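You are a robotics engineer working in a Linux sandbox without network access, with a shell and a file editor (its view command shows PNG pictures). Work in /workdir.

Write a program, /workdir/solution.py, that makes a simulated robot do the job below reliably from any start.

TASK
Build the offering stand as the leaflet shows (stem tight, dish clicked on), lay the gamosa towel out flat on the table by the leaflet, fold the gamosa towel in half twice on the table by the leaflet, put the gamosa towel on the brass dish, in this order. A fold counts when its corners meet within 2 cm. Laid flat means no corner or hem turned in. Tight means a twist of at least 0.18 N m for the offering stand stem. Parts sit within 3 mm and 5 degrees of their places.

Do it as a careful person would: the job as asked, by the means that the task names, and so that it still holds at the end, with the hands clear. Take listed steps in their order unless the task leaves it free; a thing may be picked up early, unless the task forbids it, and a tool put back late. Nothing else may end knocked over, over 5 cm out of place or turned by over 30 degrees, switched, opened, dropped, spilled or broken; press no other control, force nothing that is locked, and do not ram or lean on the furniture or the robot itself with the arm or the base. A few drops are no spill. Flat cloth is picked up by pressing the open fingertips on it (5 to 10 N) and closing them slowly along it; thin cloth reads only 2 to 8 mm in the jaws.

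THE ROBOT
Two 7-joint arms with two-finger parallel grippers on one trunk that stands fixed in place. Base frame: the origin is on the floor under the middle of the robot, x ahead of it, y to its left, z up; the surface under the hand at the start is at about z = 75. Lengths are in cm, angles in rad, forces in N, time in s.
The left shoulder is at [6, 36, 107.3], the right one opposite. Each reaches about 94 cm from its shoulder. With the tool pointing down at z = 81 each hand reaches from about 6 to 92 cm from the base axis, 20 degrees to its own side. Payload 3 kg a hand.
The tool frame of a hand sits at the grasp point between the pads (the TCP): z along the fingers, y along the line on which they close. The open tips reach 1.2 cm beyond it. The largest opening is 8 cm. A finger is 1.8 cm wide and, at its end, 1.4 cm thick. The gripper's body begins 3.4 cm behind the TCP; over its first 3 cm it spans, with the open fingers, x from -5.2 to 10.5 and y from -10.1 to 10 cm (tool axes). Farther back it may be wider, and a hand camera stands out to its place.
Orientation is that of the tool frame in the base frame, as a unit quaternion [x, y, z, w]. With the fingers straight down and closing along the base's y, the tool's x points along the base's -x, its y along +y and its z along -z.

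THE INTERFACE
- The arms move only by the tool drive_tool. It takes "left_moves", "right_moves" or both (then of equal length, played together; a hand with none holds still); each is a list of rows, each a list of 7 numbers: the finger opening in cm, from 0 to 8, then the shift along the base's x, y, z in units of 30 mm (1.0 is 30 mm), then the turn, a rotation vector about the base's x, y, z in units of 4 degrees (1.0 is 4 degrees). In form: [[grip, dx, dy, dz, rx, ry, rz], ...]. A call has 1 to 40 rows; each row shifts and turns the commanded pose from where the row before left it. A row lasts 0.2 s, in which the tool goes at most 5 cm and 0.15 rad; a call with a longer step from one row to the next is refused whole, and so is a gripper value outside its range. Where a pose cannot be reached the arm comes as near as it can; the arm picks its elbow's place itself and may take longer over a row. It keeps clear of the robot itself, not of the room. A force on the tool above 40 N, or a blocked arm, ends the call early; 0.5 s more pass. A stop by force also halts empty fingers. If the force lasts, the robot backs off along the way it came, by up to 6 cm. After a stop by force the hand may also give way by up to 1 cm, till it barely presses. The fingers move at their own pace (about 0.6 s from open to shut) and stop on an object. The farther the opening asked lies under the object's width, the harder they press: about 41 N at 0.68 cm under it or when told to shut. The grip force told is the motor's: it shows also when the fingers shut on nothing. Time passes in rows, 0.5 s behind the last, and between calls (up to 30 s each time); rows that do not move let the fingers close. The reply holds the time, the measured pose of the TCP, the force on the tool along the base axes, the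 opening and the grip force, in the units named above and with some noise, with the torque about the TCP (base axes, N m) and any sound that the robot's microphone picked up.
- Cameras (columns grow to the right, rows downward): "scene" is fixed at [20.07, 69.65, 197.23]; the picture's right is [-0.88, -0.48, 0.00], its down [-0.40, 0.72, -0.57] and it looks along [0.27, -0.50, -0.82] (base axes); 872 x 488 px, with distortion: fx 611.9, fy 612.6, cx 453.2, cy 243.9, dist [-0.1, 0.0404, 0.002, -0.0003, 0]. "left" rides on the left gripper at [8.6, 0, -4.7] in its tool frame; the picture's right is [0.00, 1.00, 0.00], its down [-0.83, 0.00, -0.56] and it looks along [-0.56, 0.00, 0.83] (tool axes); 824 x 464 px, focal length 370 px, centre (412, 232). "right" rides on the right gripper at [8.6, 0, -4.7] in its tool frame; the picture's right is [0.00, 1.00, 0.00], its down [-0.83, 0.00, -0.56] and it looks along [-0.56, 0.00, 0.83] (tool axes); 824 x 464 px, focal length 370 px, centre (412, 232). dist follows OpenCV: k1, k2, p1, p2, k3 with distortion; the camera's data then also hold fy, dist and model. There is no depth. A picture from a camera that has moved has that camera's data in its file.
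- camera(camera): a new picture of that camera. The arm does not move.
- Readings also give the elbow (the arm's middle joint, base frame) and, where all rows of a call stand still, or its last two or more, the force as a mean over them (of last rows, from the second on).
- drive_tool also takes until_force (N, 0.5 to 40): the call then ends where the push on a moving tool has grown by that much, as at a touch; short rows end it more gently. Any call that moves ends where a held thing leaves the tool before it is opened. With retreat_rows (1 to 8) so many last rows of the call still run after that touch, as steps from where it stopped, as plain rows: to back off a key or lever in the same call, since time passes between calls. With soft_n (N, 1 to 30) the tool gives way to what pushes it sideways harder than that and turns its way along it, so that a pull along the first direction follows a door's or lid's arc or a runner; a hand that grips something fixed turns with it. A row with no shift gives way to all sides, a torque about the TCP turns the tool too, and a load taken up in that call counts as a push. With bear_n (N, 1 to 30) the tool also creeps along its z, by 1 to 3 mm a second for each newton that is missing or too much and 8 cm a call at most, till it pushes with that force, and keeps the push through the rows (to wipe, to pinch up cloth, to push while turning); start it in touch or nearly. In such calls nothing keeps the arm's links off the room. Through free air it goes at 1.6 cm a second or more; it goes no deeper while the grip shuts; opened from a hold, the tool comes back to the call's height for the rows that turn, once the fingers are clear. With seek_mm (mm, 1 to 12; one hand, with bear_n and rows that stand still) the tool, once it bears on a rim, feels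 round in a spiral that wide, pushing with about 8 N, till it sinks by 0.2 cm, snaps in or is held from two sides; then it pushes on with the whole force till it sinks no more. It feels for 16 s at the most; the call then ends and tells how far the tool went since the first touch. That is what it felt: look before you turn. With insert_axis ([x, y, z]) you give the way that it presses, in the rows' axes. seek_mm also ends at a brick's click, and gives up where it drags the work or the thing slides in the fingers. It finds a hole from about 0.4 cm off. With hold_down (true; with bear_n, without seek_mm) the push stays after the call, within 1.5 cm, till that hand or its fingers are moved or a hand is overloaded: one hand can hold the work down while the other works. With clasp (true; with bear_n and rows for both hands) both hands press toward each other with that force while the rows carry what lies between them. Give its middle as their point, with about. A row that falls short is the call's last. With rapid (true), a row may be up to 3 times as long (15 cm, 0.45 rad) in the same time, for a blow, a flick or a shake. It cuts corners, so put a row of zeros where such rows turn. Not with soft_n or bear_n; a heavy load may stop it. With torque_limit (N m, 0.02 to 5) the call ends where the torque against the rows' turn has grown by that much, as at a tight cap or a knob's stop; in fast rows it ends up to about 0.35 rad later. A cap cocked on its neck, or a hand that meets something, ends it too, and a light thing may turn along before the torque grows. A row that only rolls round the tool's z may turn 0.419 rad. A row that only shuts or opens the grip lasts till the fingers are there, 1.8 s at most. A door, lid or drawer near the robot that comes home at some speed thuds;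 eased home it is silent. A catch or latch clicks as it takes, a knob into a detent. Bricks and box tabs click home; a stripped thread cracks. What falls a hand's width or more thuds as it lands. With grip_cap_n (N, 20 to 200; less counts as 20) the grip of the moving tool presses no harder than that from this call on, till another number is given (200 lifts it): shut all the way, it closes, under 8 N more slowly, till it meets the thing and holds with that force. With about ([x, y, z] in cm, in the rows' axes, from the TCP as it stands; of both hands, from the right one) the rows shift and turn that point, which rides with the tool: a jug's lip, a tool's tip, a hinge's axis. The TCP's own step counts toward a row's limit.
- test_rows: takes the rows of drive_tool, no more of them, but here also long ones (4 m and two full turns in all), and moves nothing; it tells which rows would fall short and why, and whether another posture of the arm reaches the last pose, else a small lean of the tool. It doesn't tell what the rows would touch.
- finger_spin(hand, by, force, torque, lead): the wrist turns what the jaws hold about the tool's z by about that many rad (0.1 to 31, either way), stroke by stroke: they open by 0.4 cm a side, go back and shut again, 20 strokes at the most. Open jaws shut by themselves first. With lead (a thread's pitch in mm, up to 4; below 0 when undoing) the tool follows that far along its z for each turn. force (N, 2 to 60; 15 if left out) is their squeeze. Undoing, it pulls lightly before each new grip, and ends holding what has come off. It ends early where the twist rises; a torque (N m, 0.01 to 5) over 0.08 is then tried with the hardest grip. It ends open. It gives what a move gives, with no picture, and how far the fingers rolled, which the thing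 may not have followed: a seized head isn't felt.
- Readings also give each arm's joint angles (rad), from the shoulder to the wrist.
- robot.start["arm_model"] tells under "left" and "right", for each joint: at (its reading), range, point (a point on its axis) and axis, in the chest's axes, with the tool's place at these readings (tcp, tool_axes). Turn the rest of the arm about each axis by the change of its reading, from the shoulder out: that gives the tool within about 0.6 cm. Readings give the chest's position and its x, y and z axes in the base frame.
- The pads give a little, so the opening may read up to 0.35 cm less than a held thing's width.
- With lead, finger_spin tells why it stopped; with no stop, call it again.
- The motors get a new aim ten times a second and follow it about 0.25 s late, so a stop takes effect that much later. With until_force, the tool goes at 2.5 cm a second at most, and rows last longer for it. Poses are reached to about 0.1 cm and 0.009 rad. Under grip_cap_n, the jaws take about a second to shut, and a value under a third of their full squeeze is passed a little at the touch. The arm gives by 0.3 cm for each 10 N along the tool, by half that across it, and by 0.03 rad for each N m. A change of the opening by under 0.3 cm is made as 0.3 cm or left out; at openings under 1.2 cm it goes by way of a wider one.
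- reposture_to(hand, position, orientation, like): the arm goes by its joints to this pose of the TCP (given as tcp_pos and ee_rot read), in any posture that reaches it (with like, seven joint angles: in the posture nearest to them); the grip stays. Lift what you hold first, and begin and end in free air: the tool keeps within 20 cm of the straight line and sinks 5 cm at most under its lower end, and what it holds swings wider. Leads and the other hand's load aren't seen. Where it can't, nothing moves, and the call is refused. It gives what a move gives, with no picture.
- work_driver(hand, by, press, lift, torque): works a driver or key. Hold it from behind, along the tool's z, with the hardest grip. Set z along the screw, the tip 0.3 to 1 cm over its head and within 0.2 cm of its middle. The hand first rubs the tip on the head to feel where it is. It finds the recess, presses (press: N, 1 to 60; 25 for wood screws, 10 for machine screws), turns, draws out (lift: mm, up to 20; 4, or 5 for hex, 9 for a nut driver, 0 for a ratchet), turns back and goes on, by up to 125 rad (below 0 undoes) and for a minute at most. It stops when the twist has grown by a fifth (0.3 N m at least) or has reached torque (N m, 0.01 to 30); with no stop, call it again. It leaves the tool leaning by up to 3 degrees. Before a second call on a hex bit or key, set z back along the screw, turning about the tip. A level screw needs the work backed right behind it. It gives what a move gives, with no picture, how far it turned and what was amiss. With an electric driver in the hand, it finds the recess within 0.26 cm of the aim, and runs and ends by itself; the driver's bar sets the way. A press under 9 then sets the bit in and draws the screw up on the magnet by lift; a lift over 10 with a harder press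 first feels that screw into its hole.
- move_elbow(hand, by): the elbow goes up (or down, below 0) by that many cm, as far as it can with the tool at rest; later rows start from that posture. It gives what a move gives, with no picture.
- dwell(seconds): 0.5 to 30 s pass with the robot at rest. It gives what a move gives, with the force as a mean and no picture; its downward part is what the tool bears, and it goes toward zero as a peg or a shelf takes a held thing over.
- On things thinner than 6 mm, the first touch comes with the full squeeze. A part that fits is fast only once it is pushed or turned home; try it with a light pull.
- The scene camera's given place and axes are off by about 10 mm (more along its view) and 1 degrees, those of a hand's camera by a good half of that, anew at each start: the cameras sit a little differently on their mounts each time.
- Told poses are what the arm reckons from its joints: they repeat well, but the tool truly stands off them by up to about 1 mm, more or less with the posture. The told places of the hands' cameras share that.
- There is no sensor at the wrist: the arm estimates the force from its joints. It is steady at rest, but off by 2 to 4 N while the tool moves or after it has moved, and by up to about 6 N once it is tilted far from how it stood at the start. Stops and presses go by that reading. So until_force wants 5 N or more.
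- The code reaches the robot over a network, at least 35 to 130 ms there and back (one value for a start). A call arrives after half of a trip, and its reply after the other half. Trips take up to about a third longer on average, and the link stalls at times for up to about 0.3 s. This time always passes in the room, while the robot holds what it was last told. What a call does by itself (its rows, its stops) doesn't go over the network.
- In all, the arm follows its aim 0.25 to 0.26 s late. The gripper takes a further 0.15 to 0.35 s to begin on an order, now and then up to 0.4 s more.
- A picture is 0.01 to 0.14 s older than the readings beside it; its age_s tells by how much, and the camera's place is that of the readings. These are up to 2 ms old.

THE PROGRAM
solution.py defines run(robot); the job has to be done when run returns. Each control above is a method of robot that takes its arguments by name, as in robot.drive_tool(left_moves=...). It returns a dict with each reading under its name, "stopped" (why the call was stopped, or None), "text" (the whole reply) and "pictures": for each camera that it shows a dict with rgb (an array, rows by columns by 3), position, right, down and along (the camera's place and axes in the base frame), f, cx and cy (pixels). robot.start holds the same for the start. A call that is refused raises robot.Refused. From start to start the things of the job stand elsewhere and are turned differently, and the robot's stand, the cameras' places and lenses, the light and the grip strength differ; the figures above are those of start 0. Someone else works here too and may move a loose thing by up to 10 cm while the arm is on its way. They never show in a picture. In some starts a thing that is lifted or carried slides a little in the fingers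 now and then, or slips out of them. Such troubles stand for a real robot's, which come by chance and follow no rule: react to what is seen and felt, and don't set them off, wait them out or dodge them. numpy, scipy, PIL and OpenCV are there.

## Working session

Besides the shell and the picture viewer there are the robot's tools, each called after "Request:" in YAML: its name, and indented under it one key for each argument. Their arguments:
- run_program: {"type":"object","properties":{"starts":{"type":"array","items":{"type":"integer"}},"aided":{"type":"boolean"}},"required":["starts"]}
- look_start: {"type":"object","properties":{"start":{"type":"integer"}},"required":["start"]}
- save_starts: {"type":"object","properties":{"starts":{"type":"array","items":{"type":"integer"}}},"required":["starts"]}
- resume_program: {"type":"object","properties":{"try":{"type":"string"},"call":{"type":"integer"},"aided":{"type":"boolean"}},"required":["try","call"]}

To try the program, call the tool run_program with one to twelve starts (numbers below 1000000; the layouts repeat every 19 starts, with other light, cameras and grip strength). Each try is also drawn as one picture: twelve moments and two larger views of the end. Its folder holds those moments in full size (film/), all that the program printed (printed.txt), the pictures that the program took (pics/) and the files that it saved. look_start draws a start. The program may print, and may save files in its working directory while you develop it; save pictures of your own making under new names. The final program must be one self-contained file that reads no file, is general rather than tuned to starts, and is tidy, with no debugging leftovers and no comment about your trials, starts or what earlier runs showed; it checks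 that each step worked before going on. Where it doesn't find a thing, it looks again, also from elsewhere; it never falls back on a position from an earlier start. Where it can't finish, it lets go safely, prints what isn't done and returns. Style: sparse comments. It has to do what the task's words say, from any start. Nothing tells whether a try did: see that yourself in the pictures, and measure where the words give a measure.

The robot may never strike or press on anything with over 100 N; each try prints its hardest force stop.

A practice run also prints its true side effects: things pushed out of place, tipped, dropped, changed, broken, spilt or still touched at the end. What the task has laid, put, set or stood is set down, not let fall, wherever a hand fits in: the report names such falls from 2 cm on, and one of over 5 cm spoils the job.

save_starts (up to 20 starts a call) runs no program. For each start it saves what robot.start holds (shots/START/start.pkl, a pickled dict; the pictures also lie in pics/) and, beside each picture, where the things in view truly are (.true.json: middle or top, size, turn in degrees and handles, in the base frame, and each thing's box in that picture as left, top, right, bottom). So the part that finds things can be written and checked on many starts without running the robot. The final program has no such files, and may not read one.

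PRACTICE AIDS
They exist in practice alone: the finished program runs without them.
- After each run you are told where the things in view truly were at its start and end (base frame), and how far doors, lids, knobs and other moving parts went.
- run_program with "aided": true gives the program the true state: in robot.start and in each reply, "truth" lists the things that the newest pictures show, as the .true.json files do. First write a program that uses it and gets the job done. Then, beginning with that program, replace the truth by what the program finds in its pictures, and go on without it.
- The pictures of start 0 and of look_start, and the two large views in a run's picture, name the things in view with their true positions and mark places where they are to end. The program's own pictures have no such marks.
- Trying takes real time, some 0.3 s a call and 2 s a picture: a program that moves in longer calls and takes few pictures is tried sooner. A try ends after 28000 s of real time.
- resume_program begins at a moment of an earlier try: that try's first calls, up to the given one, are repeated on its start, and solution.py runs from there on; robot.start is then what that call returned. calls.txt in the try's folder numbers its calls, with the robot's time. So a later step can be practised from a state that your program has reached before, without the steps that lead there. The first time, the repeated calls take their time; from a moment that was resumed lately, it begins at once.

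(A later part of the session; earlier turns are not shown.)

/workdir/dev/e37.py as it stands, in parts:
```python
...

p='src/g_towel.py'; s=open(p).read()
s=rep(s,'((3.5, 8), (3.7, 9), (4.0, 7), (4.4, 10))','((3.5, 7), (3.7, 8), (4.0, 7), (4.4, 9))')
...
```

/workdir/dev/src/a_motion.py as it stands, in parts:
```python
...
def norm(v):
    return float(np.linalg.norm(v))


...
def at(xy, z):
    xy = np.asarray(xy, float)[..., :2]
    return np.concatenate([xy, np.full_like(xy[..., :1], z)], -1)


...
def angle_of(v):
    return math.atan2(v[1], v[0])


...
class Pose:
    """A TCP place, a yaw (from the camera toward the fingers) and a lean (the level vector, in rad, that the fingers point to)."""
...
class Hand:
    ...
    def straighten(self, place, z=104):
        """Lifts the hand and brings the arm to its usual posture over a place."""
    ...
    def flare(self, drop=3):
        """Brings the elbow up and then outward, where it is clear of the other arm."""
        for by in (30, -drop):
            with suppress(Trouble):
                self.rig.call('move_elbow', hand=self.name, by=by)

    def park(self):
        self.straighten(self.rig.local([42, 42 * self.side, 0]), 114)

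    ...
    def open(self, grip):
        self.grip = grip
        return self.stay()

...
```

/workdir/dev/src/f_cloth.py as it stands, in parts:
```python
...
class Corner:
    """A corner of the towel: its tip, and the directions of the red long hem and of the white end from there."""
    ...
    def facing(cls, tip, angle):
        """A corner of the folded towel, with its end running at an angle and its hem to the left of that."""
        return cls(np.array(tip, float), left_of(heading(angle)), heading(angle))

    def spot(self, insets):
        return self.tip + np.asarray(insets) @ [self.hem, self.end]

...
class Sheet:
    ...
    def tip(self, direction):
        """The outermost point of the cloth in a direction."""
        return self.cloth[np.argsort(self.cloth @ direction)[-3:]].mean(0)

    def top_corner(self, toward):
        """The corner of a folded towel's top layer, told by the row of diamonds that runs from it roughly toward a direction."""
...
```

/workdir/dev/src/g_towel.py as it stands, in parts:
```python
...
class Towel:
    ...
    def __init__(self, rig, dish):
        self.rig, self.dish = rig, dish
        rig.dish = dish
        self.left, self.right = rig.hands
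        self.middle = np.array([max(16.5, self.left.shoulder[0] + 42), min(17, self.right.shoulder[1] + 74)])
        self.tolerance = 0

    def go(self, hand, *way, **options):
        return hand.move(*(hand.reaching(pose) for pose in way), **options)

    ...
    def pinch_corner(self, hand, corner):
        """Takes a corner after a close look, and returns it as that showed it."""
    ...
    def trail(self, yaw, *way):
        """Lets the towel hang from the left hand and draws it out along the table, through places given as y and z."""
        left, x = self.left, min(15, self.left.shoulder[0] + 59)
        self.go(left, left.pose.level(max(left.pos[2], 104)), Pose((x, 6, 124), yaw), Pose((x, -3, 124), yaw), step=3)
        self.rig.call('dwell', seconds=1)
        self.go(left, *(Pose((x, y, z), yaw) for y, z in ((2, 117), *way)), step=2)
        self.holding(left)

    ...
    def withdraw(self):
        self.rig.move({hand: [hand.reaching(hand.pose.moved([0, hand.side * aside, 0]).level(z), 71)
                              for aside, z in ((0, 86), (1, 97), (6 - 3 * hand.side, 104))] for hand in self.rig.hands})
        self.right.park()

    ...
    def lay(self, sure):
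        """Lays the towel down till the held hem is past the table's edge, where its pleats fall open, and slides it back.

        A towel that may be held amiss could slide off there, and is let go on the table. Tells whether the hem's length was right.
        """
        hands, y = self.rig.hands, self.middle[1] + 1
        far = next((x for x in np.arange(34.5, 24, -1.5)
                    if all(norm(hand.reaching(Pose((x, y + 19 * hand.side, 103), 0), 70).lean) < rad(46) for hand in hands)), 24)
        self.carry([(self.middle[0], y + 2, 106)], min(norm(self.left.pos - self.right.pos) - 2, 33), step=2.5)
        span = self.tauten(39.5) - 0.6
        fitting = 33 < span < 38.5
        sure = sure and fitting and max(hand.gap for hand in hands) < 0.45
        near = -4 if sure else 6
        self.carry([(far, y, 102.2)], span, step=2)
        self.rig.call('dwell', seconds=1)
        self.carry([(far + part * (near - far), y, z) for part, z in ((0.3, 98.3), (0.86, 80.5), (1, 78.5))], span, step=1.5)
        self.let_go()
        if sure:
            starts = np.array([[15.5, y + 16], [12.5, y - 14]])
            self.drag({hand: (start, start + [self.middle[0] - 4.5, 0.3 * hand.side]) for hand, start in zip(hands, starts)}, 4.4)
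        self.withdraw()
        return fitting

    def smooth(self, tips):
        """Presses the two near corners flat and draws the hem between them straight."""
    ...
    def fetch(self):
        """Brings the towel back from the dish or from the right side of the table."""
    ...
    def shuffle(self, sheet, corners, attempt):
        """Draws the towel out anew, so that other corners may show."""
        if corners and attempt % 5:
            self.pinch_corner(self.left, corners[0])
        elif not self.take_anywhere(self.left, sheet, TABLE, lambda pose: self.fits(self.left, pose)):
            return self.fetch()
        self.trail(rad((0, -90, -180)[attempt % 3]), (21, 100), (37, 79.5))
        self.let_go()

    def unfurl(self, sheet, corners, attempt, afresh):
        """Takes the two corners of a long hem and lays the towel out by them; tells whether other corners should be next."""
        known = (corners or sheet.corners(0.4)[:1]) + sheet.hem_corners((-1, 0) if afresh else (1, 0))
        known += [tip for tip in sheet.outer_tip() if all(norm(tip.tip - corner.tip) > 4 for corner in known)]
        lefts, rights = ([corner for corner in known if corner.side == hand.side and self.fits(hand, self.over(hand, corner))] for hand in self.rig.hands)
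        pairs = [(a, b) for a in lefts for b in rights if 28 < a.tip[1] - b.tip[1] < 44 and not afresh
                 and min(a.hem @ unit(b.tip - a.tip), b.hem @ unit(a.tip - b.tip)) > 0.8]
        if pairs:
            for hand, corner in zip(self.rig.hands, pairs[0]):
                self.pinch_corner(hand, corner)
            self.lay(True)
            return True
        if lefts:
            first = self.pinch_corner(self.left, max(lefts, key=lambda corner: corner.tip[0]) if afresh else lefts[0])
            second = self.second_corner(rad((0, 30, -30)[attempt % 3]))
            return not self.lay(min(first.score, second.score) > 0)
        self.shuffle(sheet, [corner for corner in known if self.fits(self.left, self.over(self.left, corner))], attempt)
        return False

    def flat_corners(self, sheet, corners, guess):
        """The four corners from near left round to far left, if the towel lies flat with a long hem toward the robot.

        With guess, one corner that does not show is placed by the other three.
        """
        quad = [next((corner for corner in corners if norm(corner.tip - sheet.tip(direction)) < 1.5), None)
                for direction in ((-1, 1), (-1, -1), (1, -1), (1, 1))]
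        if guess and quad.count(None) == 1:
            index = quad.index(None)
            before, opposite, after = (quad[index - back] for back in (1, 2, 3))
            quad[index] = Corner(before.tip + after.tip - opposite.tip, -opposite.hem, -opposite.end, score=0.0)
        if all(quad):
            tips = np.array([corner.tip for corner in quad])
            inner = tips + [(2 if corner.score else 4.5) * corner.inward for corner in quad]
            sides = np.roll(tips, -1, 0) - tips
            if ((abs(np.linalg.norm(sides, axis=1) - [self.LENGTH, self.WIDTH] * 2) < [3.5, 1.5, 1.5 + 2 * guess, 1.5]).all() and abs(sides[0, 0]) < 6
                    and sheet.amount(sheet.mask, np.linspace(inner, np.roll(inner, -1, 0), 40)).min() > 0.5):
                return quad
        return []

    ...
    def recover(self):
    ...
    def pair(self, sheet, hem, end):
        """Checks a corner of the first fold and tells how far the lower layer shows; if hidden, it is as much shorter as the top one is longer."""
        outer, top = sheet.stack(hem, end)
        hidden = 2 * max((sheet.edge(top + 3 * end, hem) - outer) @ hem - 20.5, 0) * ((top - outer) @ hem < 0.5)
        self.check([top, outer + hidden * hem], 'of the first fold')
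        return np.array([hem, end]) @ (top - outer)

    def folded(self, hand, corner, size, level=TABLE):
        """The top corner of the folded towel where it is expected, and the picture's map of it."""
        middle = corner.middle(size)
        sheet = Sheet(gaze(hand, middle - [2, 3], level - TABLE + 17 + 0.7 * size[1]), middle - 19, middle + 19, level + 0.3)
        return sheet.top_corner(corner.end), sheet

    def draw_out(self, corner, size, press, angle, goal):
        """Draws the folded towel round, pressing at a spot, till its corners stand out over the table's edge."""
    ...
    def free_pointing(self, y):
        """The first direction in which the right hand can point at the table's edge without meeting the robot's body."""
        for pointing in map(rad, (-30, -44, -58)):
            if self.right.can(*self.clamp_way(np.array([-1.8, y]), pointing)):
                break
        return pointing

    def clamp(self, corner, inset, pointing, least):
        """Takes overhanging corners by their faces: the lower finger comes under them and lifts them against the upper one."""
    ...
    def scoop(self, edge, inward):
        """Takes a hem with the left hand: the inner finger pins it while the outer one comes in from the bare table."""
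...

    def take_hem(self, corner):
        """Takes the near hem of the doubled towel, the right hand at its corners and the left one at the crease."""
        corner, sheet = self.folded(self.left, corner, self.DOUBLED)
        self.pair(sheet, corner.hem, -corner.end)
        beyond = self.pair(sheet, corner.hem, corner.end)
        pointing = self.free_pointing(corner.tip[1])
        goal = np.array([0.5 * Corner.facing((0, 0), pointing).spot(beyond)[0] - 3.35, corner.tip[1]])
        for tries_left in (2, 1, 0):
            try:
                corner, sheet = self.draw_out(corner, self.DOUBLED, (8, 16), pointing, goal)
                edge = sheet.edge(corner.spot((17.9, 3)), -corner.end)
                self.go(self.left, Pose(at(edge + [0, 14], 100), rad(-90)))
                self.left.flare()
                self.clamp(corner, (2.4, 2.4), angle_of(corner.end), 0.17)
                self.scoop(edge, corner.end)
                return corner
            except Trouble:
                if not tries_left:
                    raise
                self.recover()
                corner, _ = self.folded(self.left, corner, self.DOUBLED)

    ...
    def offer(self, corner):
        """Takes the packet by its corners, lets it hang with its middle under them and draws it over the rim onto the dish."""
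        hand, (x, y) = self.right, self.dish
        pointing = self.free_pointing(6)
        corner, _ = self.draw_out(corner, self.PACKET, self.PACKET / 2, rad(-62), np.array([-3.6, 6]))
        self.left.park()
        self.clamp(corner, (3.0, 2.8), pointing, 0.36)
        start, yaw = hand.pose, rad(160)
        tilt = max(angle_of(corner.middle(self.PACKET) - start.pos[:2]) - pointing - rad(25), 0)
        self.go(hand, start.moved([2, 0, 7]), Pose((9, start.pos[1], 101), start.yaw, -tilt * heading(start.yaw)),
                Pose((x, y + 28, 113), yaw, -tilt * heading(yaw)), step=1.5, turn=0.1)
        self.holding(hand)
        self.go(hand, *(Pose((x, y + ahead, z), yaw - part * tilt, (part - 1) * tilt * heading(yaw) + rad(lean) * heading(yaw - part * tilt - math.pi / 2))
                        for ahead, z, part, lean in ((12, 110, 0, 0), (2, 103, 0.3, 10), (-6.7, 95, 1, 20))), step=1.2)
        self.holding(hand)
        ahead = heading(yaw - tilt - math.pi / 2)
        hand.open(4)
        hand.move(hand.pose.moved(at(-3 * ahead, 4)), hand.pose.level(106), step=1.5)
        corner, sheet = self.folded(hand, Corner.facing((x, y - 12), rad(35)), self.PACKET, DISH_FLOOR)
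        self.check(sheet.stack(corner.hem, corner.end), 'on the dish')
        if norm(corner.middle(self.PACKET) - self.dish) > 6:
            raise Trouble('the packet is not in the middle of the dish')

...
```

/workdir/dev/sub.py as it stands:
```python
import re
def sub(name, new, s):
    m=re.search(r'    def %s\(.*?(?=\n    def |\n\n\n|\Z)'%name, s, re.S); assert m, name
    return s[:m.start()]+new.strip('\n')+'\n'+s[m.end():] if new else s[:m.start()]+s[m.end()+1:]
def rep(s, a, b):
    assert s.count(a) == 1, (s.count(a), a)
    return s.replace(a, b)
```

```bash
cd /workdir/dev; cat > e38.py <<'E'
from sub import *
p='src/g_towel.py'; s=open(p).read()
s=rep(s,'''        if guess and quad.count(None) == 1:
''','''        guess = guess and quad.count(None) == 1
        if guess:
''')
s=rep(s,'''            if ((abs(np.linalg.norm(sides, axis=1) - [self.LENGTH, self.WIDTH] * 2) < [3.5, 1.5, 1.5 + 2 * guess, 1.5]).all() and abs(sides[0, 0]) < 6
''','''            misses = abs(np.linalg.norm(sides, axis=1) - [self.LENGTH, self.WIDTH] * 2)
            if ((misses < [3.5, 1.5, 3.5 if guess else 1.5, 1.5]).all() and abs(sides[0, 0]) < 6
''')
s=sub('take_hem','''
    def retry(self, step, corner, size):
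        """Tries a step on the folded towel again as long as that still lies folded."""
        for _ in range(2):
            try:
                return step(corner)
            except Trouble as trouble:
                print(f'Could not take the folded towel: {trouble}.')
                self.recover()
                corner, _ = self.folded(self.left, self.latest, size)
        return step(corner)

    def take_hem(self, corner):
        """Takes the near hem of the doubled towel, the right hand at its corners and the left one at the crease."""
        def take(corner):
            corner, sheet = self.draw_out(corner, self.DOUBLED, (8, 16), pointing, goal)
            edge = sheet.edge(corner.spot((17.9, 3)), -corner.end)
            self.go(self.left, Pose(at(edge + [0, 14], 100), rad(-90)))
            self.left.flare()
            self.clamp(corner, (2.4, 2.4), angle_of(corner.end), 0.17)
            self.scoop(edge, corner.end)
            return corner

        corner, sheet = self.folded(self.left, corner, self.DOUBLED)
        self.pair(sheet, corner.hem, -corner.end)
        beyond = self.pair(sheet, corner.hem, corner.end)
        pointing = self.free_pointing(corner.tip[1])
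        goal = np.array([0.5 * Corner.facing((0, 0), pointing).spot(beyond)[0] - 3.35, corner.tip[1]])
        return self.retry(take, corner, self.DOUBLED)
''',s)
s=rep(s,'''        return sheet.top_corner(corner.end), sheet
''','''        self.latest = sheet.top_corner(corner.end)
        return self.latest, sheet
''')
s=rep(s,'''        self.tolerance = 0
''','''        self.tolerance, self.latest = 0, None
''')
s=rep(s,'''        self.withdraw()
        corner, _ = self.folded(left, Corner.facing(lower[0], 0), self.PACKET)
''','''        self.withdraw()
        left.straighten(goal + [4, 16], 106)
        corner, _ = self.folded(left, Corner.facing(lower[0], 0), self.PACKET)
''')
s=rep(s,'''        hand, (x, y) = self.right, self.dish
        pointing = self.free_pointing(6)
        corner, _ = self.draw_out(corner, self.PACKET, self.PACKET / 2, rad(-62), np.array([-3.6, 6]))
        self.left.park()
        self.clamp(corner, (3.0, 2.8), pointing, 0.36)
''','''        def take(corner):
            corner, _ = self.draw_out(corner, self.PACKET, self.PACKET / 2, rad(-62), np.array([-3.6, 6]))
            self.left.park()
            self.clamp(corner, (3.0, 2.8), pointing, 0.36)
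            return corner

        hand, (x, y) = self.right, self.dish
        pointing = self.free_pointing(6)
        corner = self.retry(take, corner, self.PACKET)
''')
s=rep(s,'''            first = self.pinch_corner(self.left, max(lefts, key=lambda corner: corner.tip[0]) if afresh else lefts[0])
            second''','''            first = self.pinch_corner(self.left, max(lefts, key=lambda corner: corner.tip[0]) if afresh else lefts[0])
            if self.left.gap > 0.62:
                return self.scatter(attempt)
            second''')
s=rep(s,'''            return self.fetch()
        self.trail(rad((0, -90, -180)[attempt % 3]), (21, 100), (37, 79.5))
''','''            return self.fetch()
        self.scatter(attempt)

    def scatter(self, attempt):
        self.trail(rad((0, -90, -180)[attempt % 3]), (21, 100), (37, 79.5))
''')
open(p,'w').write(s)
E
python3 e38.py; python3 mock.py; grep -oh "p0\.[0-9]*\( \|$\)" ../runs/1{24,29,32}_*/printed.txt | sort | uniq -c | tr '\n' ' '; grep -oh "span[0-9./]*" ../runs/1{24,29,32}_*/printed.txt | sort | tr '\n' ' '
```

```text
52.5 0 (21.5, -27) first the way would graze the dish ['turn_out', 'go', 'move', 'move']
47.5 -5 (21.5, -27) first the way would graze the dish ['turn_out', 'go', 'move', 'move']
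37.5 -10 (21.5, -27) first the way would graze the dish ['turn_out', 'go', 'move', 'move']
37.5 -10 (21.5, -27) smooth the way would graze the dish ['unbend', 'go', 'move', 'move']
37.5 10 (21.5, -27) first the way would graze the dish ['turn_out', 'go', 'move', 'move']
32.5 0 (21.5, -27) first the way would graze the dish ['turn_out', 'go', 'move', 'move']
27.5 -5 (21.5, -27) first the way would graze the dish ['turn_out', 'go', 'move', 'move']
50.9 5.9 (21.5, -27) first the way would graze the dish ['lay', 'carry', 'together', 'move']
50.9 5.9 (21.5, -27) smooth the way would graze the dish ['unbend', 'go', 'move', 'move']
50.9 5.9 (27, -31) smooth the way would graze the dish ['unbend', 'go', 'move', 'move']
ok
     53 p0.00        1 p0.06        2 p0.07        1 p0.10        1 p0.14        3 p0.15        1 p0.16        2 p0.17        4 p0.18       11 p0.19       13 p0.20       14 p0.21       29 p0.22       21 p0.23       22 p0.24       26 p0.25       29 p0.26       11 p0.27       23 p0.28       28 p0.29       19 p0.30       10 p0.31        7 p0.32        1 p0.33        8 p0.34        4 p0.35        5 p0.36        2 p0.37        2 p0.38        7 p0.40        3 p0.41        3 p0.42        2 p0.43        4 p0.44        2 p0.45        4 p0.46        2 p0.47        3 p0.48        1 p0.49        3 p0.50        1 p0.51        1 p0.55        1 p0.58        2 p0.66        2 p0.68        1 p0.78        1 p0.84  span31.6/0.32/0.32 span31.7/0.20/0.26 span32.1/0.23/0.41 span32.9/0.30/0.36 span33.0/0.21/0.19 span33.6/0.31/0.19 span33.7/0.26/0.23 span33.7/0.26/0.35 span33.9/0.25/0.22 span34.0/0.26/0.20 span34.0/0.31/0.21 span34.2/0.25/0.25 span34.3/0.24/0.32 span34.5/0.22/0.22 span34.6/0.24/0.36 span34.6/0.26/0.20 span34.6/0.26/0.20 span34.6/0.26/0.41 span34.8/0.27/0.23 span34.8/0.41/0.19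 span34.9/0.25/0.22 span34.9/0.25/0.32 span34.9/0.26/0.20 span34.9/0.27/0.20 span34.9/0.32/0.22 span35.0/0.23/0.32 span35.0/0.25/0.21 span35.0/0.26/0.34 span35.0/0.30/0.20 span35.0/0.31/0.21 span35.0/0.33/0.20 span35.1/0.17/0.29 span35.1/0.28/0.19 span35.1/0.30/0.26 span35.2/0.25/0.32 span35.2/0.28/0.21 span35.2/0.29/0.29 span35.2/0.32/0.20 span35.3/0.25/0.18 span35.4/0.22/0.18 span35.4/0.31/0.20 span35.6/0.29/0.22 span35.7/0.24/0.29 span36.1/0.34/0.38 span39.5/0.32/0.50 span39.6/0.23/0.27 span39.6/0.27/0.29 span39.9/0.22/0.25 span39.9/0.92/0.33 span40.0/0.15/0.15 
```

```bash
cd /workdir/dev; python3 - <<'E'
from sub import *
p='src/g_towel.py'; s=open(p).read()
s=rep(s,'''            if self.left.gap > 0.62:
                return self.scatter(attempt)
''','''            if self.left.gap > 0.53:
                self.scatter(attempt)
                return False
''')
open(p,'w').write(s)
E
python3 mock.py | tail -1; ./build.sh x_hook.py x_tow.py x_full.py
```

```text
ok
1952 ../solution.py
```

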